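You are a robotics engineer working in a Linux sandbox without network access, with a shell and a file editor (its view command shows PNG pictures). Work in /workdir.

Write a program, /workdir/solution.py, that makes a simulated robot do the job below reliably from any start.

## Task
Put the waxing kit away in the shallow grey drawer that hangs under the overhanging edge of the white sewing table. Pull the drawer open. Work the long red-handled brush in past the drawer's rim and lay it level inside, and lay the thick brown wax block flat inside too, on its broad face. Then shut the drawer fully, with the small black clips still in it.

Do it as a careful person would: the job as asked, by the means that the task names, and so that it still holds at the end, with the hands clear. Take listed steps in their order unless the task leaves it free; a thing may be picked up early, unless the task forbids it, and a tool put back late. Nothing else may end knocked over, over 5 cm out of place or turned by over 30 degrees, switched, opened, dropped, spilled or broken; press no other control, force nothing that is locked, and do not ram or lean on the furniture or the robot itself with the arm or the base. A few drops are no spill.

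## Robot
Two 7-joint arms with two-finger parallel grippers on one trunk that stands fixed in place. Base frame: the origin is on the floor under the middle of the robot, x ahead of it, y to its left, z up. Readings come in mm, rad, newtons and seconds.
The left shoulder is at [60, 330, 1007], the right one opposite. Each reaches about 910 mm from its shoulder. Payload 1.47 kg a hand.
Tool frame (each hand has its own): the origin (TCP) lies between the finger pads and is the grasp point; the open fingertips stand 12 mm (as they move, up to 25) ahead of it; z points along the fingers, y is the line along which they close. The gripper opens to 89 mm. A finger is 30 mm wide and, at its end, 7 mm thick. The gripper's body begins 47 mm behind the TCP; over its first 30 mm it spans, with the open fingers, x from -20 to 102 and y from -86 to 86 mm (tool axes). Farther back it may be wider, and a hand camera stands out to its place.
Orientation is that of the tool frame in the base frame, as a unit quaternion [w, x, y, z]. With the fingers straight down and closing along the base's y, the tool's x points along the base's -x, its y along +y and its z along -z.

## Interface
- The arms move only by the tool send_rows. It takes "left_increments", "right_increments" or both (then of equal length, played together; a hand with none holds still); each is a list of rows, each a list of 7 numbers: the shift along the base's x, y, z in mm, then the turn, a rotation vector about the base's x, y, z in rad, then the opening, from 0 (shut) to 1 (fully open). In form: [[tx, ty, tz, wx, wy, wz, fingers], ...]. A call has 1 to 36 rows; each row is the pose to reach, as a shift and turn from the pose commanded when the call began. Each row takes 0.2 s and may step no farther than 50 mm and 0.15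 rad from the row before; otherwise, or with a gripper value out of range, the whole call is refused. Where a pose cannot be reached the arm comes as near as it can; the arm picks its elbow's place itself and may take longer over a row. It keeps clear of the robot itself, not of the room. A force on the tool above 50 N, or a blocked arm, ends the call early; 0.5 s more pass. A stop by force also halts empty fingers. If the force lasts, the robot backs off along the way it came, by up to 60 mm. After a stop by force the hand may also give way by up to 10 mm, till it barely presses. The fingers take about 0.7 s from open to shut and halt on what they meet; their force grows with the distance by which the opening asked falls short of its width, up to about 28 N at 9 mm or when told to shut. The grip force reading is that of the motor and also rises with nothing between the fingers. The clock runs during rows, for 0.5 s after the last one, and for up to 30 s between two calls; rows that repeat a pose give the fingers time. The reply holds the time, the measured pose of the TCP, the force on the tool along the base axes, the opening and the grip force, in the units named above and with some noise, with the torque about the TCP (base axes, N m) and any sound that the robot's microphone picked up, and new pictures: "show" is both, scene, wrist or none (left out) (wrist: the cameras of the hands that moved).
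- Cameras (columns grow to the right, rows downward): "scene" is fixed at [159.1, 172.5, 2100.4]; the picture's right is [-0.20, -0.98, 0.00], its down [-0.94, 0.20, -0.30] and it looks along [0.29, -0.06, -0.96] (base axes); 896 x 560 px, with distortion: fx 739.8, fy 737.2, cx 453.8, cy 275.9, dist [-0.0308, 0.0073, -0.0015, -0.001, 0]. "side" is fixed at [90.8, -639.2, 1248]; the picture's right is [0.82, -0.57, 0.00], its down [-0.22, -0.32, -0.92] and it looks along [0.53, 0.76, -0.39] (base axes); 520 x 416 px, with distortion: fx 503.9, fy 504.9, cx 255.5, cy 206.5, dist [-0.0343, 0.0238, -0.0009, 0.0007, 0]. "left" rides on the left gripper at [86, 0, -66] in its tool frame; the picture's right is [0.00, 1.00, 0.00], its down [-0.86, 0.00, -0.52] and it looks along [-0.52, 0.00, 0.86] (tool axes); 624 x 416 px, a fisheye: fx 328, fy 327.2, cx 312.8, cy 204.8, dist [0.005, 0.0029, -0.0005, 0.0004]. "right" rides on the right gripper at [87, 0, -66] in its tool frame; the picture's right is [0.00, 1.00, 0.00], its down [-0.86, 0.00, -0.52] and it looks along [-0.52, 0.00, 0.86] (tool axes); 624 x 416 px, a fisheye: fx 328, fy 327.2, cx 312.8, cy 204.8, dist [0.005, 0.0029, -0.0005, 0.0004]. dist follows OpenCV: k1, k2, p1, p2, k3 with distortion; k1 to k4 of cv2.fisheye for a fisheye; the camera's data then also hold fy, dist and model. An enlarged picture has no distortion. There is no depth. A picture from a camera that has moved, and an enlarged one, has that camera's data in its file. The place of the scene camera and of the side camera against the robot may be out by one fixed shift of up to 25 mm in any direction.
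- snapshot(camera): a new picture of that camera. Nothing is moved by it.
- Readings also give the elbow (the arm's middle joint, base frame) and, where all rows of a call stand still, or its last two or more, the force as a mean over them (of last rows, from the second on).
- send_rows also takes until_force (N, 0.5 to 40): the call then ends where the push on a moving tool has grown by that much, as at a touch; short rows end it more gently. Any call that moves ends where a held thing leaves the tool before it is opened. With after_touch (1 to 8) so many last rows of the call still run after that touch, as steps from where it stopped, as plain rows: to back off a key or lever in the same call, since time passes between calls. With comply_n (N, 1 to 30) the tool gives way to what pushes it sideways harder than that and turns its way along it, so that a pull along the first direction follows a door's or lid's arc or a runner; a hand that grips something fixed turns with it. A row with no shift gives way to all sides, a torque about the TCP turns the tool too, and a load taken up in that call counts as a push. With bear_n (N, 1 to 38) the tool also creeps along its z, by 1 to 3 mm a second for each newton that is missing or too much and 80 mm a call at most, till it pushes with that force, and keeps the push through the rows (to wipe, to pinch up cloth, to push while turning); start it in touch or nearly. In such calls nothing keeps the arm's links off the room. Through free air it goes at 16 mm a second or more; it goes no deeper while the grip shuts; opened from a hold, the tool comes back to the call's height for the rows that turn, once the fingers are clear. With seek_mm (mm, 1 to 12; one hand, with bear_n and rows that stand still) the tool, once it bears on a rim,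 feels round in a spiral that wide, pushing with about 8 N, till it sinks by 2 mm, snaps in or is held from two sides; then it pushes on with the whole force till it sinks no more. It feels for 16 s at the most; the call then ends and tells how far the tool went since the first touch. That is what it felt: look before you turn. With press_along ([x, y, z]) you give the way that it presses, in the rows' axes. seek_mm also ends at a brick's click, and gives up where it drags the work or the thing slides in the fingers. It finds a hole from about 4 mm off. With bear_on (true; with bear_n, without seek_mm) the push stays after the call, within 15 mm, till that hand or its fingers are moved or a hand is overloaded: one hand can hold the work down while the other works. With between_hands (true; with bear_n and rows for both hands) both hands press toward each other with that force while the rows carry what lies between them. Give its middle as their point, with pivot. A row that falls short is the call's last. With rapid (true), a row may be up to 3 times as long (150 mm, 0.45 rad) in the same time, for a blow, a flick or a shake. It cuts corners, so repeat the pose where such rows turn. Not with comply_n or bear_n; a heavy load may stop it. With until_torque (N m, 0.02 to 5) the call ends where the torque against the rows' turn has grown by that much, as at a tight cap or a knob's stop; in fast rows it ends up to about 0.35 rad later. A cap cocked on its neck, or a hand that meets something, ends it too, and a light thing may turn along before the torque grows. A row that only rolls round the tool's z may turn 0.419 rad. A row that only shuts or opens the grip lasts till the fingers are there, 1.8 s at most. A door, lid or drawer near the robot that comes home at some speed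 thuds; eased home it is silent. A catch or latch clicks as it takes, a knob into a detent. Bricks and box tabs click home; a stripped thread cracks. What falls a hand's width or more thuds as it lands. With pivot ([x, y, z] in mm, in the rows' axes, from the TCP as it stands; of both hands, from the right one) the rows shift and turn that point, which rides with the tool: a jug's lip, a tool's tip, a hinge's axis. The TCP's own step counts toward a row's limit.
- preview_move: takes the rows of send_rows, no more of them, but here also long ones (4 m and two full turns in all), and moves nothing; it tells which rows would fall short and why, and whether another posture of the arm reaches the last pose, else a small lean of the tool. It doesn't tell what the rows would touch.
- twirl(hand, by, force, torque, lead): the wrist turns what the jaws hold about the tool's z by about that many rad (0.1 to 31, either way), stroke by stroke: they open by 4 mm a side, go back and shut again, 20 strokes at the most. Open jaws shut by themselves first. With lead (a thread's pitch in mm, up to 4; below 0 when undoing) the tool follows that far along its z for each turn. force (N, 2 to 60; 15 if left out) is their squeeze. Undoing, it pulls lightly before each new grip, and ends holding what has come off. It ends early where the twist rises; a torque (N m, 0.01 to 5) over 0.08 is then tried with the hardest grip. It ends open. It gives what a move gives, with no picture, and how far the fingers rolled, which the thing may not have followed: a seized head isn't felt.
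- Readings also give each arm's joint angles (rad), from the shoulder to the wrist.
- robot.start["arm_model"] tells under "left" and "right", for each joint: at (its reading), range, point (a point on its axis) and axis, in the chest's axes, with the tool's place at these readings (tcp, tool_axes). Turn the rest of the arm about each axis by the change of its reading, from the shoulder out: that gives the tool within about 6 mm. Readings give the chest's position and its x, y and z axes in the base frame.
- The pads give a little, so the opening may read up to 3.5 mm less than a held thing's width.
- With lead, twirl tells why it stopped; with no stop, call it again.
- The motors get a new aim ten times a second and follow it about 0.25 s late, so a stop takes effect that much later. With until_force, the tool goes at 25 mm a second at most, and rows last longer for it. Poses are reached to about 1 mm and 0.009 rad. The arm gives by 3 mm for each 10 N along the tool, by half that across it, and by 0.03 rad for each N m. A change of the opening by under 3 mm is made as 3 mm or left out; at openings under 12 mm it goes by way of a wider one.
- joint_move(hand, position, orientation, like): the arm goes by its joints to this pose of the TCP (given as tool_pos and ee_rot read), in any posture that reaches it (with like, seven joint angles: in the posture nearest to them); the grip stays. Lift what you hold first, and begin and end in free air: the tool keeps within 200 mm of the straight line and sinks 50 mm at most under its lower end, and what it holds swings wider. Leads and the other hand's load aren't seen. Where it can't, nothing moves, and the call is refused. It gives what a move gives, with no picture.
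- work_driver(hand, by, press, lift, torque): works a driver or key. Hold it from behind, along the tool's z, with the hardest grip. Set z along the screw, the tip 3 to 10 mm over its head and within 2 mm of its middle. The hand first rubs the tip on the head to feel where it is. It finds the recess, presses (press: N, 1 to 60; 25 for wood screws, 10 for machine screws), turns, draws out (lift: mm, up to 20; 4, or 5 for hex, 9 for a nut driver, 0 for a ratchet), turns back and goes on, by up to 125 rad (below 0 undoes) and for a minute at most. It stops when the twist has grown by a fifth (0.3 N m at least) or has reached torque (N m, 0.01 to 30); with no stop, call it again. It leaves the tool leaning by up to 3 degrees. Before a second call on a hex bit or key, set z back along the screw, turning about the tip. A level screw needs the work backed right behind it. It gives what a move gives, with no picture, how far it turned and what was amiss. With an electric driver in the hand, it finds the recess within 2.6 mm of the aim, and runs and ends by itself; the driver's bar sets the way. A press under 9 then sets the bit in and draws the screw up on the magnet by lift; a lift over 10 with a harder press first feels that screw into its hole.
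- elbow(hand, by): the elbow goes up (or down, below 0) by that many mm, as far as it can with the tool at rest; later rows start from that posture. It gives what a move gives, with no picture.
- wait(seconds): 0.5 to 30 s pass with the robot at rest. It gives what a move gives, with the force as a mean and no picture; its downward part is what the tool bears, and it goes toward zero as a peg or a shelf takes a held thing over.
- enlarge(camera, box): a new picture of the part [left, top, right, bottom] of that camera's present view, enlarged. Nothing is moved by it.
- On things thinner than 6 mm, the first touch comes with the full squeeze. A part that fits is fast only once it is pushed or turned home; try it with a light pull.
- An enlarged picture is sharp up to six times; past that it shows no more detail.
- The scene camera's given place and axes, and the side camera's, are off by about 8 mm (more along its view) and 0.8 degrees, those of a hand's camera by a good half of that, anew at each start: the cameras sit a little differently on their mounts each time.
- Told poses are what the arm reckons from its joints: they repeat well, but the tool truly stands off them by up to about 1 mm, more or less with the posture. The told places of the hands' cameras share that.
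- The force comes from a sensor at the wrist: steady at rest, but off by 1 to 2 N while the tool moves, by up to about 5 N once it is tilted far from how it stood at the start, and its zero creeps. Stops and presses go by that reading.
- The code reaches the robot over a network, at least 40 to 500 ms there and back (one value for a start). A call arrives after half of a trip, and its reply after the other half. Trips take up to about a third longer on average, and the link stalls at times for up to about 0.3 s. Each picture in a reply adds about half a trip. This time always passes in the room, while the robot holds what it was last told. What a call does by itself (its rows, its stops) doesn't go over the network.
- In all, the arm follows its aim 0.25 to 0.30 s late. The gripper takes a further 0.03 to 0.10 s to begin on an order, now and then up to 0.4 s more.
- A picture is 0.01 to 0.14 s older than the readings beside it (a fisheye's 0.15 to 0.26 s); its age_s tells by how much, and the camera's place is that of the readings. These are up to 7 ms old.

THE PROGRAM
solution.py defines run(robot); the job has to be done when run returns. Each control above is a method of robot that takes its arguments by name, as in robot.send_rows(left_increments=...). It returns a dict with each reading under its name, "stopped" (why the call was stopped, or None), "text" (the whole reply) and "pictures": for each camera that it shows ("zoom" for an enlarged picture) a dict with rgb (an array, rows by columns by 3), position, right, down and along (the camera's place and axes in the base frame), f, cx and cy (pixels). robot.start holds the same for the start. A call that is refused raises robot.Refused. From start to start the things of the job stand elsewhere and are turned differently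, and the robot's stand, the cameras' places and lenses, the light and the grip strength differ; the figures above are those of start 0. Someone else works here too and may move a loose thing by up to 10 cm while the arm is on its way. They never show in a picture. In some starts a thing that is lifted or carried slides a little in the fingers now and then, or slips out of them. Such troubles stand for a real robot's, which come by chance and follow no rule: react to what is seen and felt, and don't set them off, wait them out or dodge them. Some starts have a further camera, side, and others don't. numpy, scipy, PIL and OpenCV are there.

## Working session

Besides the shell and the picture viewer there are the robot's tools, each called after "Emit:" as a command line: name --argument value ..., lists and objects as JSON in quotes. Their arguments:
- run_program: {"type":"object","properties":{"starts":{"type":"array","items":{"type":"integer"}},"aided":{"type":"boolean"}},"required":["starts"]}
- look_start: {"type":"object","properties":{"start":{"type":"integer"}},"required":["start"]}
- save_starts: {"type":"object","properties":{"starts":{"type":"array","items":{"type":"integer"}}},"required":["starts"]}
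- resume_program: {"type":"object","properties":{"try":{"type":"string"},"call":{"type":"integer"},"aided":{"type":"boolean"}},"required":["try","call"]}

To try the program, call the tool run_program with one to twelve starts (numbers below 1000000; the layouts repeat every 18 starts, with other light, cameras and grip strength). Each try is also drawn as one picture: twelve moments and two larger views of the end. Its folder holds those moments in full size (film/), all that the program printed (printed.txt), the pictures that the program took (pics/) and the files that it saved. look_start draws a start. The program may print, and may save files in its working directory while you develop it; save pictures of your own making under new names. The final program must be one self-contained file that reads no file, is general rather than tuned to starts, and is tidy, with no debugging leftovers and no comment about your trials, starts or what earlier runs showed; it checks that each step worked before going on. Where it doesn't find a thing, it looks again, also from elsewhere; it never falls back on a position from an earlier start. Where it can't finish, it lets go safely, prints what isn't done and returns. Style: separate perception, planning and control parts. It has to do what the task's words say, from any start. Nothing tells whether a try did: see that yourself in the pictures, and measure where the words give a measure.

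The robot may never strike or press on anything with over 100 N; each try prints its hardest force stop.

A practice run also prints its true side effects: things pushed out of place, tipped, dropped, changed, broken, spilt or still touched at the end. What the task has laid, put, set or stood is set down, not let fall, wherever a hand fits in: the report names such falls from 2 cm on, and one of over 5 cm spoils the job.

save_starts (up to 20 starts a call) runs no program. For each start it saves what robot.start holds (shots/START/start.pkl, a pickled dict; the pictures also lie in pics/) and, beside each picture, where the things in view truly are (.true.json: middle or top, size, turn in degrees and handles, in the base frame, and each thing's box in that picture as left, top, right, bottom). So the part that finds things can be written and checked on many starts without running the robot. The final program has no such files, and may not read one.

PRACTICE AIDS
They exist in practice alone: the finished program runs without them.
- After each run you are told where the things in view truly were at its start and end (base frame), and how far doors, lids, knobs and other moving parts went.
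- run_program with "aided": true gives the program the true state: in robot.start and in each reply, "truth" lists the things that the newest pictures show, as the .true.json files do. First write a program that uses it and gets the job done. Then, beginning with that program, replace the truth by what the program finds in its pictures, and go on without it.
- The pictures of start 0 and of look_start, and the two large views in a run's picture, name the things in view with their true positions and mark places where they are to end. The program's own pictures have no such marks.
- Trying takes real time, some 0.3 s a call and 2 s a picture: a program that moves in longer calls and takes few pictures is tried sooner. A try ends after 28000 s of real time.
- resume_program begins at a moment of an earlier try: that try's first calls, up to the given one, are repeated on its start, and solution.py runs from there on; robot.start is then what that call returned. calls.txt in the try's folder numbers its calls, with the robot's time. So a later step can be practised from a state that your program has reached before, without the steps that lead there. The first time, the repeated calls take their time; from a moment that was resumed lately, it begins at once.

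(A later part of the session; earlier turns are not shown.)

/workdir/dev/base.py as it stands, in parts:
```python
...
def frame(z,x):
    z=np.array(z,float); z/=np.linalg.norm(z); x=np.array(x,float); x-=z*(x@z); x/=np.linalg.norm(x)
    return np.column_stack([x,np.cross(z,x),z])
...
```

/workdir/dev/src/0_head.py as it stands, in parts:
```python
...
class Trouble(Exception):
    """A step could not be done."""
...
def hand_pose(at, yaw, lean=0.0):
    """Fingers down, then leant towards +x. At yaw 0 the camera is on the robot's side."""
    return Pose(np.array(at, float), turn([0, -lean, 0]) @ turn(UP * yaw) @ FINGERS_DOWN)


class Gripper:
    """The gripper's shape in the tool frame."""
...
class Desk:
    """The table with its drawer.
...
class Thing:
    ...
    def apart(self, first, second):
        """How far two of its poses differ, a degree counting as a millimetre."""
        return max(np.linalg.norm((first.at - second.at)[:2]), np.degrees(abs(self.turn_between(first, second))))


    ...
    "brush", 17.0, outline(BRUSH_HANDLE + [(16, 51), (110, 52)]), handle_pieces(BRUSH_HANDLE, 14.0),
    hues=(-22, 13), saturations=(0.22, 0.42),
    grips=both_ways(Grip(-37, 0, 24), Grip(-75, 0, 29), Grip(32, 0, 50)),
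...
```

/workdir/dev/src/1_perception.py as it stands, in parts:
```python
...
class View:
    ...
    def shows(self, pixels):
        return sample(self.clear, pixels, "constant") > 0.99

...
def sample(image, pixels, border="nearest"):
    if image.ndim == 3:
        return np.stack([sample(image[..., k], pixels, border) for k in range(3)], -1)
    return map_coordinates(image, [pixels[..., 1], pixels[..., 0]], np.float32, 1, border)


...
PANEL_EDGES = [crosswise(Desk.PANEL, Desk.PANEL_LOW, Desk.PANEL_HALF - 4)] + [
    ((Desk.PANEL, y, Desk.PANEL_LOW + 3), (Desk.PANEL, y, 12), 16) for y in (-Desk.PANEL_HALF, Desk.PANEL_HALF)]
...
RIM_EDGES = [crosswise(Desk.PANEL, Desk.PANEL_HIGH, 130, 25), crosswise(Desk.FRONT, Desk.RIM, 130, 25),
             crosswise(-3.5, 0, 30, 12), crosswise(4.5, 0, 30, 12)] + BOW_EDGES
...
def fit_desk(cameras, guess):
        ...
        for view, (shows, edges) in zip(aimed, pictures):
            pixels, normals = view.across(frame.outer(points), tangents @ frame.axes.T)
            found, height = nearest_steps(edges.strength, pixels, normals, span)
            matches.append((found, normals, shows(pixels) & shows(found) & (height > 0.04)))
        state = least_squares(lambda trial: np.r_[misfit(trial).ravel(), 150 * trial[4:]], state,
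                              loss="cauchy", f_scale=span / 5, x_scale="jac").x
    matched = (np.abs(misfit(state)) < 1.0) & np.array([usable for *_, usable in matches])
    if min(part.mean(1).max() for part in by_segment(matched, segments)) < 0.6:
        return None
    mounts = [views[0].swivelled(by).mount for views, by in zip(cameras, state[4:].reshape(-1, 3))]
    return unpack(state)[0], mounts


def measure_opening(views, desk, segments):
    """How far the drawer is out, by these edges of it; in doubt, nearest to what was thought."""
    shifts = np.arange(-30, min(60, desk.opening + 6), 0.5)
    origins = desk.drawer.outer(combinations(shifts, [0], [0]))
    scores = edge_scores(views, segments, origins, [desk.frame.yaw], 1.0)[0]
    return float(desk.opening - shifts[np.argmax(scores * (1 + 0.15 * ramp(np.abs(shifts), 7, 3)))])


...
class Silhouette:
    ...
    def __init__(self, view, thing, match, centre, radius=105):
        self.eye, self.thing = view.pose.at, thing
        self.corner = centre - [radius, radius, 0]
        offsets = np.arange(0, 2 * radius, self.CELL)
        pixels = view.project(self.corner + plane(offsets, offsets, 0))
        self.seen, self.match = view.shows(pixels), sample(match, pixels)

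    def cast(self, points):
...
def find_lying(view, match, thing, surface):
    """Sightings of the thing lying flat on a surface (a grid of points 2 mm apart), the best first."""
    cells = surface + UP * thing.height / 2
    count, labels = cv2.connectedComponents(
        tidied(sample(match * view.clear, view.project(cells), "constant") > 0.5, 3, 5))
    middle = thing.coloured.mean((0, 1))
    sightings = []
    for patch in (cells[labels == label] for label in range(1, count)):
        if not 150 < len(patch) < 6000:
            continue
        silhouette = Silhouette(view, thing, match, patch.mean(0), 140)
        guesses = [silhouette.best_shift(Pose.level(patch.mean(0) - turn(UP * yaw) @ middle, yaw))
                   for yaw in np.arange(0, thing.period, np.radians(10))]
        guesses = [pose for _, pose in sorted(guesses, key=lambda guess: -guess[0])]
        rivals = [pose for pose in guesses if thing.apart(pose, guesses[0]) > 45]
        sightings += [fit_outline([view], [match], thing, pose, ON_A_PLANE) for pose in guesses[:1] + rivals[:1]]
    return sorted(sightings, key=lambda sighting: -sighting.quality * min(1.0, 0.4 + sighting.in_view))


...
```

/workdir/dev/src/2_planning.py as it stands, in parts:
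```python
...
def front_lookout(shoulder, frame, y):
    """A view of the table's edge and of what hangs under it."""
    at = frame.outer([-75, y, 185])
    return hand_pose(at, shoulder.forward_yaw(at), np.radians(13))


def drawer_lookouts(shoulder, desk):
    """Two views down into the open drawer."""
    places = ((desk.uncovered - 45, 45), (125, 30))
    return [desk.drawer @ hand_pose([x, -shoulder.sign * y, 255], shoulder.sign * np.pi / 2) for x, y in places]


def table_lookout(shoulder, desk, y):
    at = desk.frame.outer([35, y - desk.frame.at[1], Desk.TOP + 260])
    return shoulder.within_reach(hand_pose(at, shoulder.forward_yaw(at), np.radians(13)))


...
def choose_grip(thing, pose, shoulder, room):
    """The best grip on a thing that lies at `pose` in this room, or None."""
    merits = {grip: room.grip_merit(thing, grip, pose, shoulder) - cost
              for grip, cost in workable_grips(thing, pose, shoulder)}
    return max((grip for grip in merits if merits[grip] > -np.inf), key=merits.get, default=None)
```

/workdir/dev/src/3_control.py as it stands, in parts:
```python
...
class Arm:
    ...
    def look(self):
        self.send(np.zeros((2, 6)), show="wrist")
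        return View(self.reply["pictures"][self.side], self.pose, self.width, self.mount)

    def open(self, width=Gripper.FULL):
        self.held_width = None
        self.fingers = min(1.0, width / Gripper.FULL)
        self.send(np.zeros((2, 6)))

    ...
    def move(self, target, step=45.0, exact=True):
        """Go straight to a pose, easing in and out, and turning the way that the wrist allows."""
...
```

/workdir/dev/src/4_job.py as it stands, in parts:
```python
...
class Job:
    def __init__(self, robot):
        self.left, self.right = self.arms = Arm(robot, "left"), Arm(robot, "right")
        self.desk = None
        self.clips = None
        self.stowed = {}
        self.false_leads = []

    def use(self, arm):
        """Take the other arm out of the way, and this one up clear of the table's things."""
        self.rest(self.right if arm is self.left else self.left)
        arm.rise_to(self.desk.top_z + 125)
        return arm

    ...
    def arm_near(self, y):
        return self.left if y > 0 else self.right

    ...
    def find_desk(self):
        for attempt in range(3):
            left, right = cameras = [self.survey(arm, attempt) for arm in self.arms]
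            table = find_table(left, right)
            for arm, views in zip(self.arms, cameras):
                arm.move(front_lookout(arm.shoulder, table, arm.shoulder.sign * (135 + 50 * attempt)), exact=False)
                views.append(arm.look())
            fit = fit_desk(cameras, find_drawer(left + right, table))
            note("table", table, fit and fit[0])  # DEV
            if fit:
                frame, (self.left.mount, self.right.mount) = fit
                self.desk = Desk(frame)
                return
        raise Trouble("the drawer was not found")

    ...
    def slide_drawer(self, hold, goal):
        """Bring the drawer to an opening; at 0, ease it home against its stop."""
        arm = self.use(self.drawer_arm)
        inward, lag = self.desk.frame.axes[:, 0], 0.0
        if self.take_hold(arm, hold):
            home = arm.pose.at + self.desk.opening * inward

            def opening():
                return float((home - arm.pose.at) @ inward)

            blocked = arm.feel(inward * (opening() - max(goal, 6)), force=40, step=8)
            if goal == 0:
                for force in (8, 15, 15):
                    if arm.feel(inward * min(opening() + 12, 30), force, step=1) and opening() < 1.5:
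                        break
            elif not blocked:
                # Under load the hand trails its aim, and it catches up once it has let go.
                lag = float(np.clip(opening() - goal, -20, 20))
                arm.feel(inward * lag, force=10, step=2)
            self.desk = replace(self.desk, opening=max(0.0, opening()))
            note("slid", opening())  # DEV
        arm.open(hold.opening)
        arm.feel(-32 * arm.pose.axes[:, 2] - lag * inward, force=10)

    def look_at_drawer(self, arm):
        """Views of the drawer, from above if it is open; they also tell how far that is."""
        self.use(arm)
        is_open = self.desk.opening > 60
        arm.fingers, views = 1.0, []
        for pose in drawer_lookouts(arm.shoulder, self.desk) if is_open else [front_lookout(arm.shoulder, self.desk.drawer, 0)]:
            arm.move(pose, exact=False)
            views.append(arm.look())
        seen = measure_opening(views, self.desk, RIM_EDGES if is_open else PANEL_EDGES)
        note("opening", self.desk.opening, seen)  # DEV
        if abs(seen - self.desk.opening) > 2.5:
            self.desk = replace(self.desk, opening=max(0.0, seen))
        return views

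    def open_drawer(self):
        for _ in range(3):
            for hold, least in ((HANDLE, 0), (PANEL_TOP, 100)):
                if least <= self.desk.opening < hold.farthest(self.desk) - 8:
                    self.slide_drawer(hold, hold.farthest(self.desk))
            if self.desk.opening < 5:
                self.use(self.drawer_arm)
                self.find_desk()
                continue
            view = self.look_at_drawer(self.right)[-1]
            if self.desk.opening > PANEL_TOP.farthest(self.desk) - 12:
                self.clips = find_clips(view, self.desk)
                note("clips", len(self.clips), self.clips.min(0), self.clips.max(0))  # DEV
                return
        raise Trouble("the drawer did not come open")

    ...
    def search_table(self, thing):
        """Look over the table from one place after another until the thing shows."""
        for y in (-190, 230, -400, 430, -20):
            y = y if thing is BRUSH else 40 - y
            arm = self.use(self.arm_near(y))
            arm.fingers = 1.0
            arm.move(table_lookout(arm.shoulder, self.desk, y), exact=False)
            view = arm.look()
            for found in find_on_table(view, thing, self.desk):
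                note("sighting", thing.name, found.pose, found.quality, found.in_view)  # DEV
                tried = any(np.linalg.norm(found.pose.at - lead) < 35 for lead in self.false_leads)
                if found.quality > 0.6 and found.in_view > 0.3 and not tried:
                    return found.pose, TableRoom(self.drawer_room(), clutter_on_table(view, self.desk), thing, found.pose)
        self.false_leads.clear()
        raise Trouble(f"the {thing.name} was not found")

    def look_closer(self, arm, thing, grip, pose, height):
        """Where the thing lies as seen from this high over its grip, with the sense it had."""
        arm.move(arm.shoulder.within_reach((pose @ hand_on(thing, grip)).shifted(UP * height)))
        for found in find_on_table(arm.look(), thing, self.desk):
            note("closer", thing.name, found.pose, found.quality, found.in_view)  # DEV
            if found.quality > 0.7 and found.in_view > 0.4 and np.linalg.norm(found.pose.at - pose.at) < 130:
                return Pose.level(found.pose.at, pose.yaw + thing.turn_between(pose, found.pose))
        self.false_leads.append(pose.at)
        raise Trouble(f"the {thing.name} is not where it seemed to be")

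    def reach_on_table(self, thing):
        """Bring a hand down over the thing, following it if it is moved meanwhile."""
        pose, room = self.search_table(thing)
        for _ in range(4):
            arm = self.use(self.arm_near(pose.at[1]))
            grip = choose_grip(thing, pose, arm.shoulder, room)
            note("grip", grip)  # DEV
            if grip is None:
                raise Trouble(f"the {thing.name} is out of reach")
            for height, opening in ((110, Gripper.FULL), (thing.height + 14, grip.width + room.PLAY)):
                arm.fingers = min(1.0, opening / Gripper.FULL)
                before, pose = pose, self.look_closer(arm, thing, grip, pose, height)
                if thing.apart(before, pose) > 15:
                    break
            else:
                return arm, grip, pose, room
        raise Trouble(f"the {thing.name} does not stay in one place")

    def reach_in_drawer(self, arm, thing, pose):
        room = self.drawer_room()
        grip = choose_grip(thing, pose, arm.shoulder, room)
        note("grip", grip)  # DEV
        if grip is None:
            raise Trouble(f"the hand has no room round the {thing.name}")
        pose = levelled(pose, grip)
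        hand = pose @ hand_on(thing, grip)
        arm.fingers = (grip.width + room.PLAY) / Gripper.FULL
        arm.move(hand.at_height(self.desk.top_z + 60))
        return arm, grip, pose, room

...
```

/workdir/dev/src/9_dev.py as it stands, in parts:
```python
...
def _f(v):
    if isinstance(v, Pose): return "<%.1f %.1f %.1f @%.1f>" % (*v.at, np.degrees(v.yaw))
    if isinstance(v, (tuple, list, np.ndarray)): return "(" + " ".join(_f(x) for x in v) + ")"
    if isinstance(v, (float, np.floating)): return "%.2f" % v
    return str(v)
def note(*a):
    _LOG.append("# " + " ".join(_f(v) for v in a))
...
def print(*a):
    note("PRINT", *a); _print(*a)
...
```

View /workdir/pics/a.png

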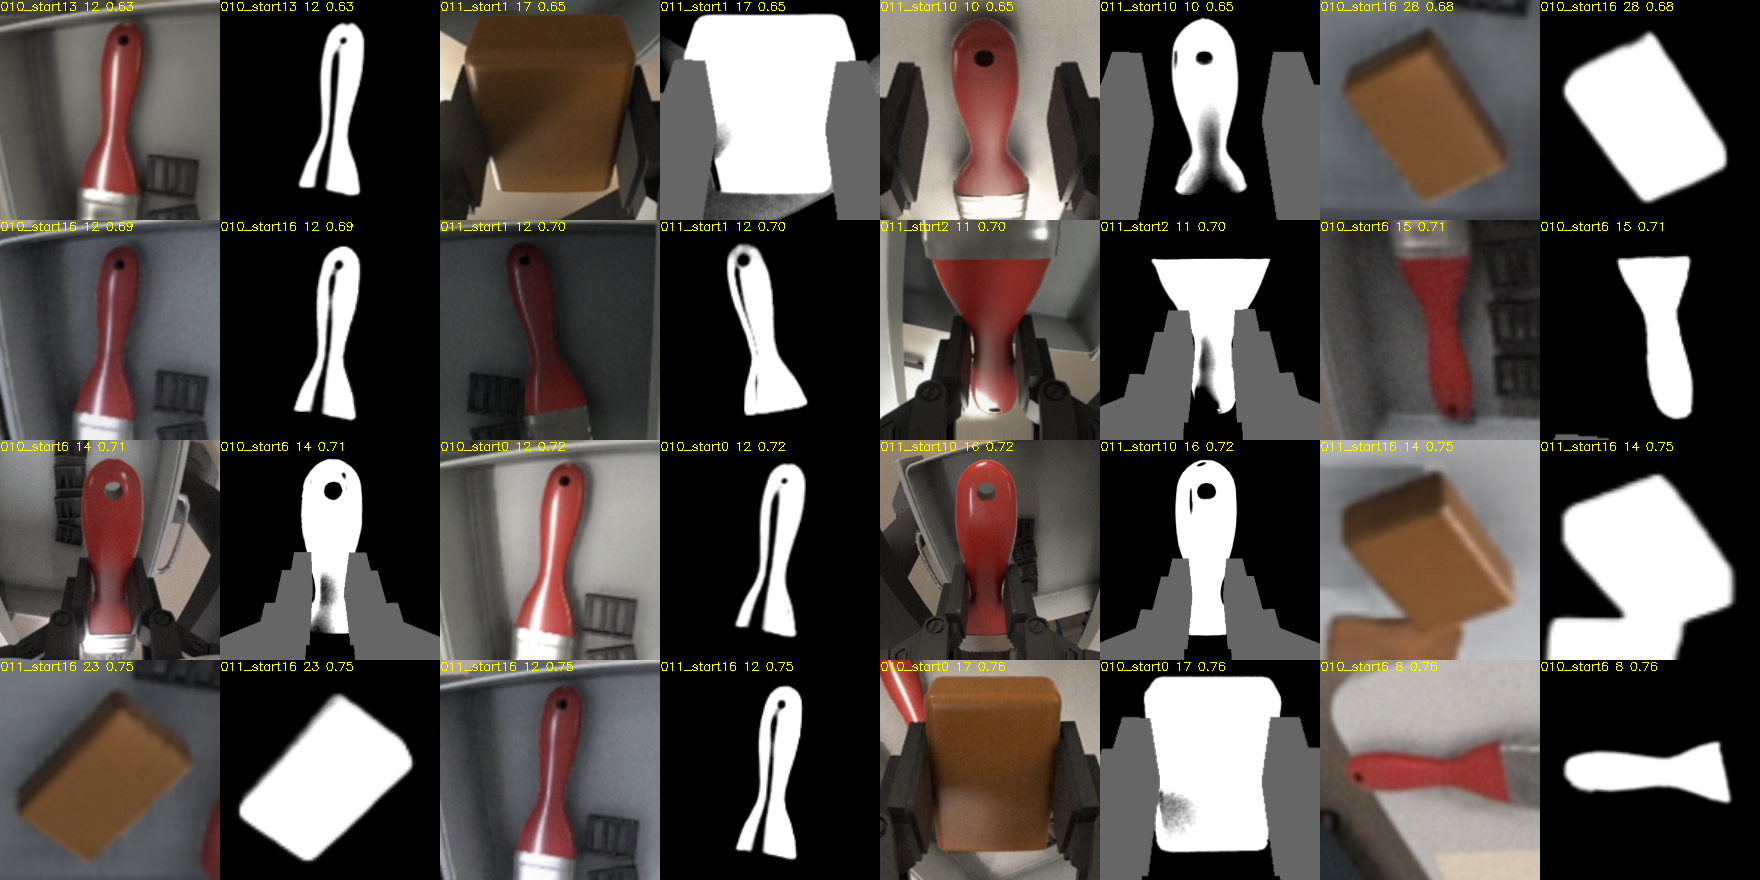

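```bash
cd /workdir && python3 - <<'EOF'
p='dev/src/0_head.py'; s=open(p).read()
s=s.replace("saturations=(0.22, 0.42)","saturations=(0.16, 0.36)")
open(p,'w').write(s)
p='dev/src/1_perception.py'; s=open(p).read()
s=s.replace('''        self.seen, self.match = view.shows(pixels), sample(match, pixels)
''','''        highlight = cv2.getStructuringElement(cv2.MORPH_ELLIPSE, (17, 17))
        self.match = cv2.morphologyEx(sample(match, pixels), cv2.MORPH_CLOSE, highlight)
        self.seen = view.shows(pixels)
''')
s=s.replace('''"constant") > 0.5, 3, 5))''','''"constant") > 0.5, 5, 5))''')
open(p,'w').write(s)
p='dev/src/2_planning.py'; s=open(p).read()
s=s.replace('''def drawer_lookouts(''','''def side_lookout(shoulder, frame, y):
    """A view along the table's edge: it tells an error in the camera's aim from one in the desk's place."""
    return frame @ hand_pose([-70, y, 200], shoulder.sign * np.pi / 2)


def drawer_lookouts(''')
open(p,'w').write(s)
p='dev/src/4_job.py'; s=open(p).read()
s=s.replace('''                arm.move(front_lookout(arm.shoulder, table, arm.shoulder.sign * (135 + 50 * attempt)), exact=False)
                views.append(arm.look())
''','''                y = arm.shoulder.sign * (135 + 50 * attempt)
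                views.append(arm.look_from(front_lookout(arm.shoulder, table, y)))
                views.append(arm.look_from(side_lookout(arm.shoulder, table, 1.3 * y)))
''')
s=s.replace('''                self.desk = Desk(frame)
''','''                self.desk, self.homes = Desk(frame), {}
''')
s=s.replace('''        self.clips = None
''','''        self.homes = {}       # for each hold, where the hand is with the drawer shut
        self.clips = None
''')
s=s.replace('''            home = arm.pose.at + self.desk.opening * inward

            def opening():
                return float((home - arm.pose.at) @ inward)
''','''            home = self.homes.setdefault(hold, arm.pose.at + self.desk.opening * inward)
            across_pads = arm.pose.axes[:, 1] - self.desk.frame.axes[:, 1] * 0

            def opening():
                # The hand may sit deeper or less deep on its hold, which shows in its height.
                x, _, z = (home - arm.pose.at) @ self.desk.frame.axes
                return float(x + z * np.tan(hold.lean))
'''.replace("            across_pads = arm.pose.axes[:, 1] - self.desk.frame.axes[:, 1] * 0\n",""))
a=s.index('    def look_at_drawer'); b=s.index('    def open_drawer')
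s=s[:a]+'''    def look_at_drawer(self, arm):
        """Views of the drawer, from above if it is open; they also tell how far that is."""
        if self.desk.opening > 60:
            lookouts, edges = drawer_lookouts(arm.shoulder, self.desk), RIM_EDGES
        else:
            lookouts, edges = [front_lookout(arm.shoulder, self.desk.drawer, 0)], PANEL_EDGES
        views = [self.use(arm).look_from(pose) for pose in lookouts]
        seen = measure_opening(views, self.desk, edges)
        note("opening", self.desk.opening, seen)  # DEV
        if abs(seen - self.desk.opening) > 5:
            self.desk = replace(self.desk, opening=max(0.0, seen))
        return views

'''+s[b:]
s=s.replace('''            arm.fingers = 1.0
            arm.move(table_lookout(arm.shoulder, self.desk, y), exact=False)
            view = arm.look()
''','''            view = arm.look_from(table_lookout(arm.shoulder, self.desk, y))
''')
s=s.replace("found.quality > 0.7 and found.in_view > 0.4 and","found.quality > 0.62 and found.in_view > 0.75 and")
s=s.replace('''        self.false_leads.append(pose.at)
        raise Trouble(f"the {thing.name} is not where it seemed to be")
''','''        return None
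''')
s=s.replace('''"""Where the thing lies as seen from this high over its grip, with the sense it had."""''','''"""Where the thing lies as seen from this high over its grip, or None."""''')
a=s.index('    def reach_on_table'); b=s.index('    def reach_in_drawer')
s=s[:a]+'''    def reach_on_table(self, thing):
        """Bring a hand down over the thing, following it if it is moved meanwhile."""
        pose = None
        for _ in range(8):
            if pose is None:
                pose, room = self.search_table(thing)
            arm = self.use(self.arm_near(pose.at[1]))
            grip = choose_grip(thing, pose, arm.shoulder, room)
            note("grip", grip)  # DEV
            lead, arm.fingers = pose, 1.0
            pose = self.look_closer(arm, thing, grip, lead, 110) if grip else None
            if pose is None:
                self.false_leads.append(lead.at)
            elif thing.apart(lead, pose) < 15:
                arm.fingers = min(1.0, (grip.width + room.PLAY) / Gripper.FULL)
                lead, pose = pose, self.look_closer(arm, thing, grip, pose, thing.height + 14)
                if pose is not None and thing.apart(lead, pose) < 15:
                    return arm, grip, pose, room
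        raise Trouble(f"the {thing.name} could not be reached")

'''+s[b:]
open(p,'w').write(s)
p='dev/src/3_control.py'; s=open(p).read()
s=s.replace('''    def open(self''','''    def look_from(self, pose):
        self.fingers = 1.0
        self.move(pose, exact=False)
        return self.look()

    def open(self''')
open(p,'w').write(s)
p='dev/src/9_dev.py'; s=open(p).read()
s=s.replace('''    if isinstance(v, (tuple''','''    if isinstance(v, Grip): return "G(%d %d w%d p%d)" % (v.along, round(np.degrees(v.yaw)), v.width, round(np.degrees(v.pitch)))
    if isinstance(v, (tuple''')
open(p,'w').write(s)
EOF
dev/build.sh; cat > dev/sum.py <<'EOF'
import sys,glob,re
H=[(605,-50),(605,-100),(555,-50),(605,-50),(555,-50),(605,-50),(505,-100),(555,-100),(605,0),(555,-50),(505,100),(605,-100),(555,0),(555,-150),(555,-50),(555,-50),(405,0),(505,0)]
for f in sorted(glob.glob(f'/workdir/runs/{sys.argv[1]}_*/log.txt'),key=lambda f:int(f.split('start')[1].split('/')[0])):
    s=int(f.split('start')[1].split('/')[0]); o=[str(s)]
    for l in open(f):
        n=[float(x) for x in re.findall(r'-?\d+\.?\d*',l)]
        if l.startswith('# table'): o.append('desk(%.1f %.1f %.1f @%.1f)'%(n[4]-H[s%18][0],n[5]-H[s%18][1],n[6]-740,n[7]) if len(n)>4 else 'DESK-NONE')
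        elif l.startswith('# opening'): o.append('o%.0f%+.1f'%(n[0],n[1]-n[0]))
        elif l.startswith('# grip'): o.append(l[7:].strip())
        elif l.startswith('# clips'): o.append('c%d'%n[0])
        elif l.startswith('# in hand'): o.append('h(%.0f %.0f %.0f t%.0f q%.2f)'%(n[4]-n[0],n[5]-n[1],n[6]-n[2],n[8],n[9])+('HIGH' if n[2]>900 else ''))
        elif l.startswith('# place'): o.append('m%.0f'%n[0])
        elif l.startswith('# touch'): o.append('z%.1f'%n[2])
        elif l.startswith('# resting'): o.append('q%.2f/%.2f'%(n[0],n[1]))
        elif l.startswith('# PRINT'): o.append(l[8:].strip())
    print(' '.join(o))
EOF
```

```text
(no output)
```

Emit:
run_program --starts '[1,2,3,4,5,7,9]' --aided true

```text
start 1: the program ran to its end; ended at 252 s after 98 calls; force stops 0; side effects: none; picture: runs/012_start1/film.png
truly, at the start (base frame, mm): sewing table drawer middle [760.0, -100.0, 727.0], slid to 0.0 (shut 0.0, open 240.0); paint brush middle [664.0, -222.0, 828.0], turned -86.0 degrees; leather wax block middle [683.0, 51.0, 831.0], turned -29.0 degrees
truly, at the end (base frame, mm): sewing table drawer middle [760.0, -100.0, 727.0], slid to 0.0 (shut 0.0, open 240.0); paint brush middle [805.0, -74.0, 720.0], turned -75.0 degrees; leather wax block middle [705.0, -30.0, 723.0], turned 5.0 degrees; ink pad middle [825.0, -150.0, 828.0], turned -90.0 degrees; rubber stamp middle [820.0, -50.0, 859.0], turned -90.0 degrees; draw cord job card middle [802.0, -283.0, 820.0], turned -84.0 degrees; leather tab job card middle [825.0, -422.0, 820.0], turned -98.0 degrees
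truly, parts that move: sewing table drawer slides from 0 (shut) to 240 (open) mm: 0 at the start, 0 to 238.1 on the way, 0 at the end; right buckle barb slides from 0 (shut) to 4 (open) mm: -0 at the start, -0 to -0 on the way, -0 at the end; left buckle barb slides from 0 (shut) to 4 (open) mm: -0 at the start, -0 to -0 on the way, -0 at the end
Done

start 2: the program ran to its end; ended at 272 s after 95 calls; force stops 0; side effects: none; picture: runs/012_start2/film.png
truly, at the start (base frame, mm): sewing table drawer middle [710.0, -50.0, 727.0], slid to 0.0 (shut 0.0, open 240.0); paint brush middle [709.0, -300.0, 829.0], turned 4.0 degrees; leather wax block middle [705.0, 260.0, 831.0], turned -8.0 degrees; rubber stamp middle [770.0, 0.0, 859.0], turned -90.0 degrees; draw cord job card middle [752.0, -233.0, 820.0], turned -84.0 degrees; ink pad middle [775.0, -100.0, 828.0], turned -90.0 degrees
truly, at the end (base frame, mm): sewing table drawer middle [710.0, -50.0, 727.0], slid to -0.0 (shut 0.0, open 240.0); paint brush middle [753.0, -21.0, 720.0], turned -75.0 degrees; leather wax block middle [659.0, 26.0, 723.0], turned -38.0 degrees; ink pad middle [775.0, -100.0, 828.0], turned -90.0 degrees; rubber stamp middle [770.0, 0.0, 859.0], turned -90.0 degrees; draw cord job card middle [752.0, -233.0, 820.0], turned -84.0 degrees; leather tab job card middle [775.0, -372.0, 820.0], turned -98.0 degrees
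truly, parts that move: sewing table drawer slides from 0 (shut) to 240 (open) mm: 0 at the start, 0 to 238.4 on the way, -0 at the end
Done

start 3: the program ran to its end; ended at 303 s after 104 calls; force stops 0; side effects: none; picture: runs/012_start3/film.png
truly, at the start (base frame, mm): sewing table drawer middle [760.0, -50.0, 727.0], slid to 0.0 (shut 0.0, open 240.0); paint brush middle [667.0, -316.0, 828.0], turned -83.0 degrees; leather wax block middle [683.0, 156.0, 831.0], turned 59.0 degrees; rubber stamp middle [820.0, 0.0, 859.0], turned -90.0 degrees; draw cord job card middle [802.0, -233.0, 820.0], turned -84.0 degrees; ink pad middle [825.0, -100.0, 828.0], turned -90.0 degrees
truly, at the end (base frame, mm): sewing table drawer middle [760.0, -50.0, 727.0], slid to 0.0 (shut 0.0, open 240.0); paint brush middle [802.0, -19.0, 720.0], turned -75.0 degrees; leather wax block middle [700.0, 15.0, 723.0], turned 15.0 degrees; ink pad middle [825.0, -100.0, 828.0], turned -90.0 degrees; rubber stamp middle [820.0, 0.0, 859.0], turned -90.0 degrees; draw cord job card middle [802.0, -233.0, 820.0], turned -84.0 degrees; leather tab job card middle [825.0, -372.0, 820.0], turned -98.0 degrees
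truly, parts that move: sewing table drawer slides from 0 (shut) to 240 (open) mm: 0 at the start, 0 to 238.4 on the way, 0 at the end; right buckle barb slides from 0 (shut) to 4 (open) mm: -0 at the start, -0 to -0 on the way, -0 at the end; left buckle barb slides from 0 (shut) to 4 (open) mm: -0 at the start, -0 to -0 on the way, -0 at the end
Done

start 4: the program ran to its end; ended at 257 s after 94 calls; force stops 0; side effects: none; picture: runs/012_start4/film.png
truly, at the start (base frame, mm): sewing table drawer middle [710.0, -50.0, 727.0], slid to 0.0 (shut 0.0, open 240.0); paint brush middle [709.0, -304.0, 828.0], turned -50.0 degrees; leather wax block middle [618.0, 121.0, 831.0], turned -81.0 degrees; draw cord job card middle [752.0, -233.0, 820.0], turned -84.0 degrees; ink pad middle [775.0, -100.0, 828.0], turned -90.0 degrees; rubber stamp middle [770.0, 0.0, 859.0], turned -90.0 degrees
truly, at the end (base frame, mm): sewing table drawer middle [710.0, -50.0, 727.0], slid to 0.0 (shut 0.0, open 240.0); paint brush middle [652.0, -26.0, 720.0], turned -103.0 degrees; leather wax block middle [733.0, 37.0, 723.0], turned -65.0 degrees; ink pad middle [775.0, -100.0, 828.0], turned -90.0 degrees; rubber stamp middle [770.0, 0.0, 859.0], turned -90.0 degrees; draw cord job card middle [752.0, -233.0, 820.0], turned -84.0 degrees; leather tab job card middle [775.0, -372.0, 820.0], turned -98.0 degrees
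truly, parts that move: sewing table drawer slides from 0 (shut) to 240 (open) mm: 0 at the start, 0 to 238.1 on the way, 0 at the end; right buckle barb slides from 0 (shut) to 4 (open) mm: -0 at the start, -0 to -0 on the way, -0 at the end
Done

start 5: the program ran to its end; ended at 312 s after 112 calls; force stops 0; side effects: none; picture: runs/012_start5/film.png
truly, at the start (base frame, mm): sewing table drawer middle [760.0, -50.0, 727.0], slid to 0.0 (shut 0.0, open 240.0); paint brush middle [684.0, -219.0, 828.0], turned -89.0 degrees; leather wax block middle [778.0, 123.0, 831.0], turned -121.0 degrees
truly, at the end (base frame, mm): sewing table drawer middle [760.0, -50.0, 727.0], slid to 0.0 (shut 0.0, open 240.0); paint brush middle [708.0, -16.0, 720.0], turned -102.0 degrees; leather wax block middle [791.0, 32.0, 723.0], turned -125.0 degrees; ink pad middle [825.0, -100.0, 828.0], turned -90.0 degrees; rubber stamp middle [820.0, 0.0, 859.0], turned -90.0 degrees; draw cord job card middle [802.0, -233.0, 820.0], turned -84.0 degrees; leather tab job card middle [825.0, -372.0, 820.0], turned -98.0 degrees
truly, parts that move: sewing table drawer slides from 0 (shut) to 240 (open) mm: 0 at the start, 0 to 238.1 on the way, 0 at the end; right buckle barb slides from 0 (shut) to 4 (open) mm: -0 at the start, -0 to -0 on the way, -0 at the end; left buckle barb slides from 0 (shut) to 4 (open) mm: -0 at the start, -0 to -0 on the way, -0 at the end
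Setback: what the left hand held has left the fingers
Done

start 7: the program ran to its end; ended at 262 s after 92 calls; force stops 0; side effects: none; picture: runs/012_start7/film.png
truly, at the start (base frame, mm): sewing table drawer middle [710.0, -100.0, 727.0], slid to 0.0 (shut 0.0, open 240.0); paint brush middle [639.0, -178.0, 828.0], turned -99.0 degrees; leather wax block middle [705.0, 131.0, 831.0], turned 148.0 degrees; ink pad middle [775.0, -150.0, 828.0], turned -90.0 degrees; draw cord job card middle [752.0, -283.0, 820.0], turned -84.0 degrees; rubber stamp middle [770.0, -50.0, 859.0], turned -90.0 degrees
truly, at the end (base frame, mm): sewing table drawer middle [710.0, -100.0, 727.0], slid to 0.0 (shut 0.0, open 240.0); paint brush middle [657.0, -74.0, 720.0], turned -103.0 degrees; leather wax block middle [744.0, -20.0, 723.0], turned 48.0 degrees; ink pad middle [775.0, -150.0, 828.0], turned -90.0 degrees; rubber stamp middle [770.0, -50.0, 859.0], turned -90.0 degrees; draw cord job card middle [752.0, -283.0, 820.0], turned -84.0 degrees
truly, parts that move: sewing table drawer slides from 0 (shut) to 240 (open) mm: 0 at the start, 0 to 237.7 on the way, 0 at the end; right buckle barb slides from 0 (shut) to 4 (open) mm: -0 at the start, -0 to -0 on the way, -0 at the end
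Done

start 9: the program ran to its end; ended at 289 s after 113 calls; force stops 0; side effects: none; picture: runs/012_start9/film.png
truly, at the start (base frame, mm): sewing table drawer middle [710.0, -50.0, 727.0], slid to 0.0 (shut 0.0, open 240.0); paint brush middle [650.0, -151.0, 828.0], turned 90.0 degrees; leather wax block middle [659.0, 192.0, 831.0], turned -141.0 degrees; rubber stamp middle [770.0, 0.0, 859.0], turned -90.0 degrees
truly, at the end (base frame, mm): sewing table drawer middle [710.0, -50.0, 727.0], slid to -0.0 (shut 0.0, open 240.0); paint brush middle [654.0, -24.0, 720.0], turned -102.0 degrees; leather wax block middle [738.0, 32.0, 723.0], turned -126.0 degrees; ink pad middle [775.0, -100.0, 828.0], turned -90.0 degrees; rubber stamp middle [770.0, 0.0, 859.0], turned -90.0 degrees; draw cord job card middle [752.0, -233.0, 820.0], turned -84.0 degrees; leather tab job card middle [775.0, -372.0, 820.0], turned -98.0 degrees
truly, parts that move: sewing table drawer slides from 0 (shut) to 240 (open) mm: 0 at the start, 0 to 238 on the way, -0 at the end; right buckle barb slides from 0 (shut) to 4 (open) mm: -0 at the start, -0 to -0 on the way, -0 at the end; left buckle barb slides from 0 (shut) to 4 (open) mm: -0 at the start, -0 to -0 on the way, -0 at the end
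Setback: what the left hand held has left the fingers
Done
```

```bash
cd /workdir && python3 dev/sum.py 012
```

```text
1 desk(-0.6 -0.3 0.1 @-0.2) o238-0.5 c5807 G(-37 0 w24 p0) h(-0 2 1 t1 q0.96)HIGH m6 z1.3 o238-0.5 q0.92/0.93 G(0 0 w45 p0) G(0 0 w45 p15) h(1 0 2 t1 q0.90) m10 z1.2 o238-0.5 q0.91/0.90 o0-1.0 Done
2 desk(0.2 -1.0 -0.1 @-0.3) o238+1.5 c6091 G(-37 180 w24 p0) h(1 -3 2 t4 q0.74) m7 z1.0 o238+0.5 q0.90/0.92 G(0 0 w45 p0) h(0 -0 1 t1 q0.85) m11 z0.9 o238-0.5 q0.92/0.92 o0+0.0 Done
3 desk(-1.6 -1.6 0.4 @0.0) o238-1.0 c5796 G(-37 180 w24 p0) G(-37 180 w24 p0) h(0 -1 -0 t2 q0.76) m6 z1.5 o238-1.0 q0.90/0.91 G(0 180 w45 p0) h(0 0 1 t1 q0.94) m12 z1.3 o238-0.5 q0.93/0.92 o0-0.5 Done
4 desk(-2.1 -1.5 1.6 @0.3) o238-1.5 c5920 G(-37 0 w24 p0) h(0 1 1 t0 q0.96)HIGH m6 z1.5 o238-1.5 q0.90/0.91 G(0 0 w45 p0) h(-2 3 -3 t1 q0.80) m10 z1.3 o238+0.0 q0.94/0.94 o0-1.0 Done
5 desk(0.8 0.0 -0.6 @-0.3) o238-1.0 c6276 G(-37 180 w24 p0) h(-1 -3 4 t2 q0.87) m7 z1.4 o238+0.0 q0.88/0.89 G(0 90 w70 p15) Setback: what the left hand held has left the fingers o238-1.0 G(0 0 w45 p0) h(-1 1 -7 t6 q0.88) m10 z7.6 o238-1.0 q0.93/0.93 o0+0.0 Done
7 desk(0.8 0.9 0.7 @-0.2) o238-0.5 c6176 G(-37 0 w24 p0) h(1 2 1 t0 q0.93) m7 z1.0 o238-1.0 q0.88/0.90 G(0 0 w45 p0) h(1 1 -1 t1 q0.93) m12 z0.9 o238-0.5 q0.93/0.93 o0-0.5 Done
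9 desk(-0.4 -1.2 1.9 @-0.2) o238-0.5 c6319 G(-37 0 w24 p0) h(0 2 1 t0 q0.96)HIGH m7 z0.8 o238-1.0 q0.89/0.89 G(0 0 w45 p0) Setback: what the left hand held has left the fingers o238-2.0 G(0 0 w45 p0) h(-0 -1 -2 t1 q0.94) m10 z1.3 o238-2.0 q0.93/0.92 o0-1.5 Done
```

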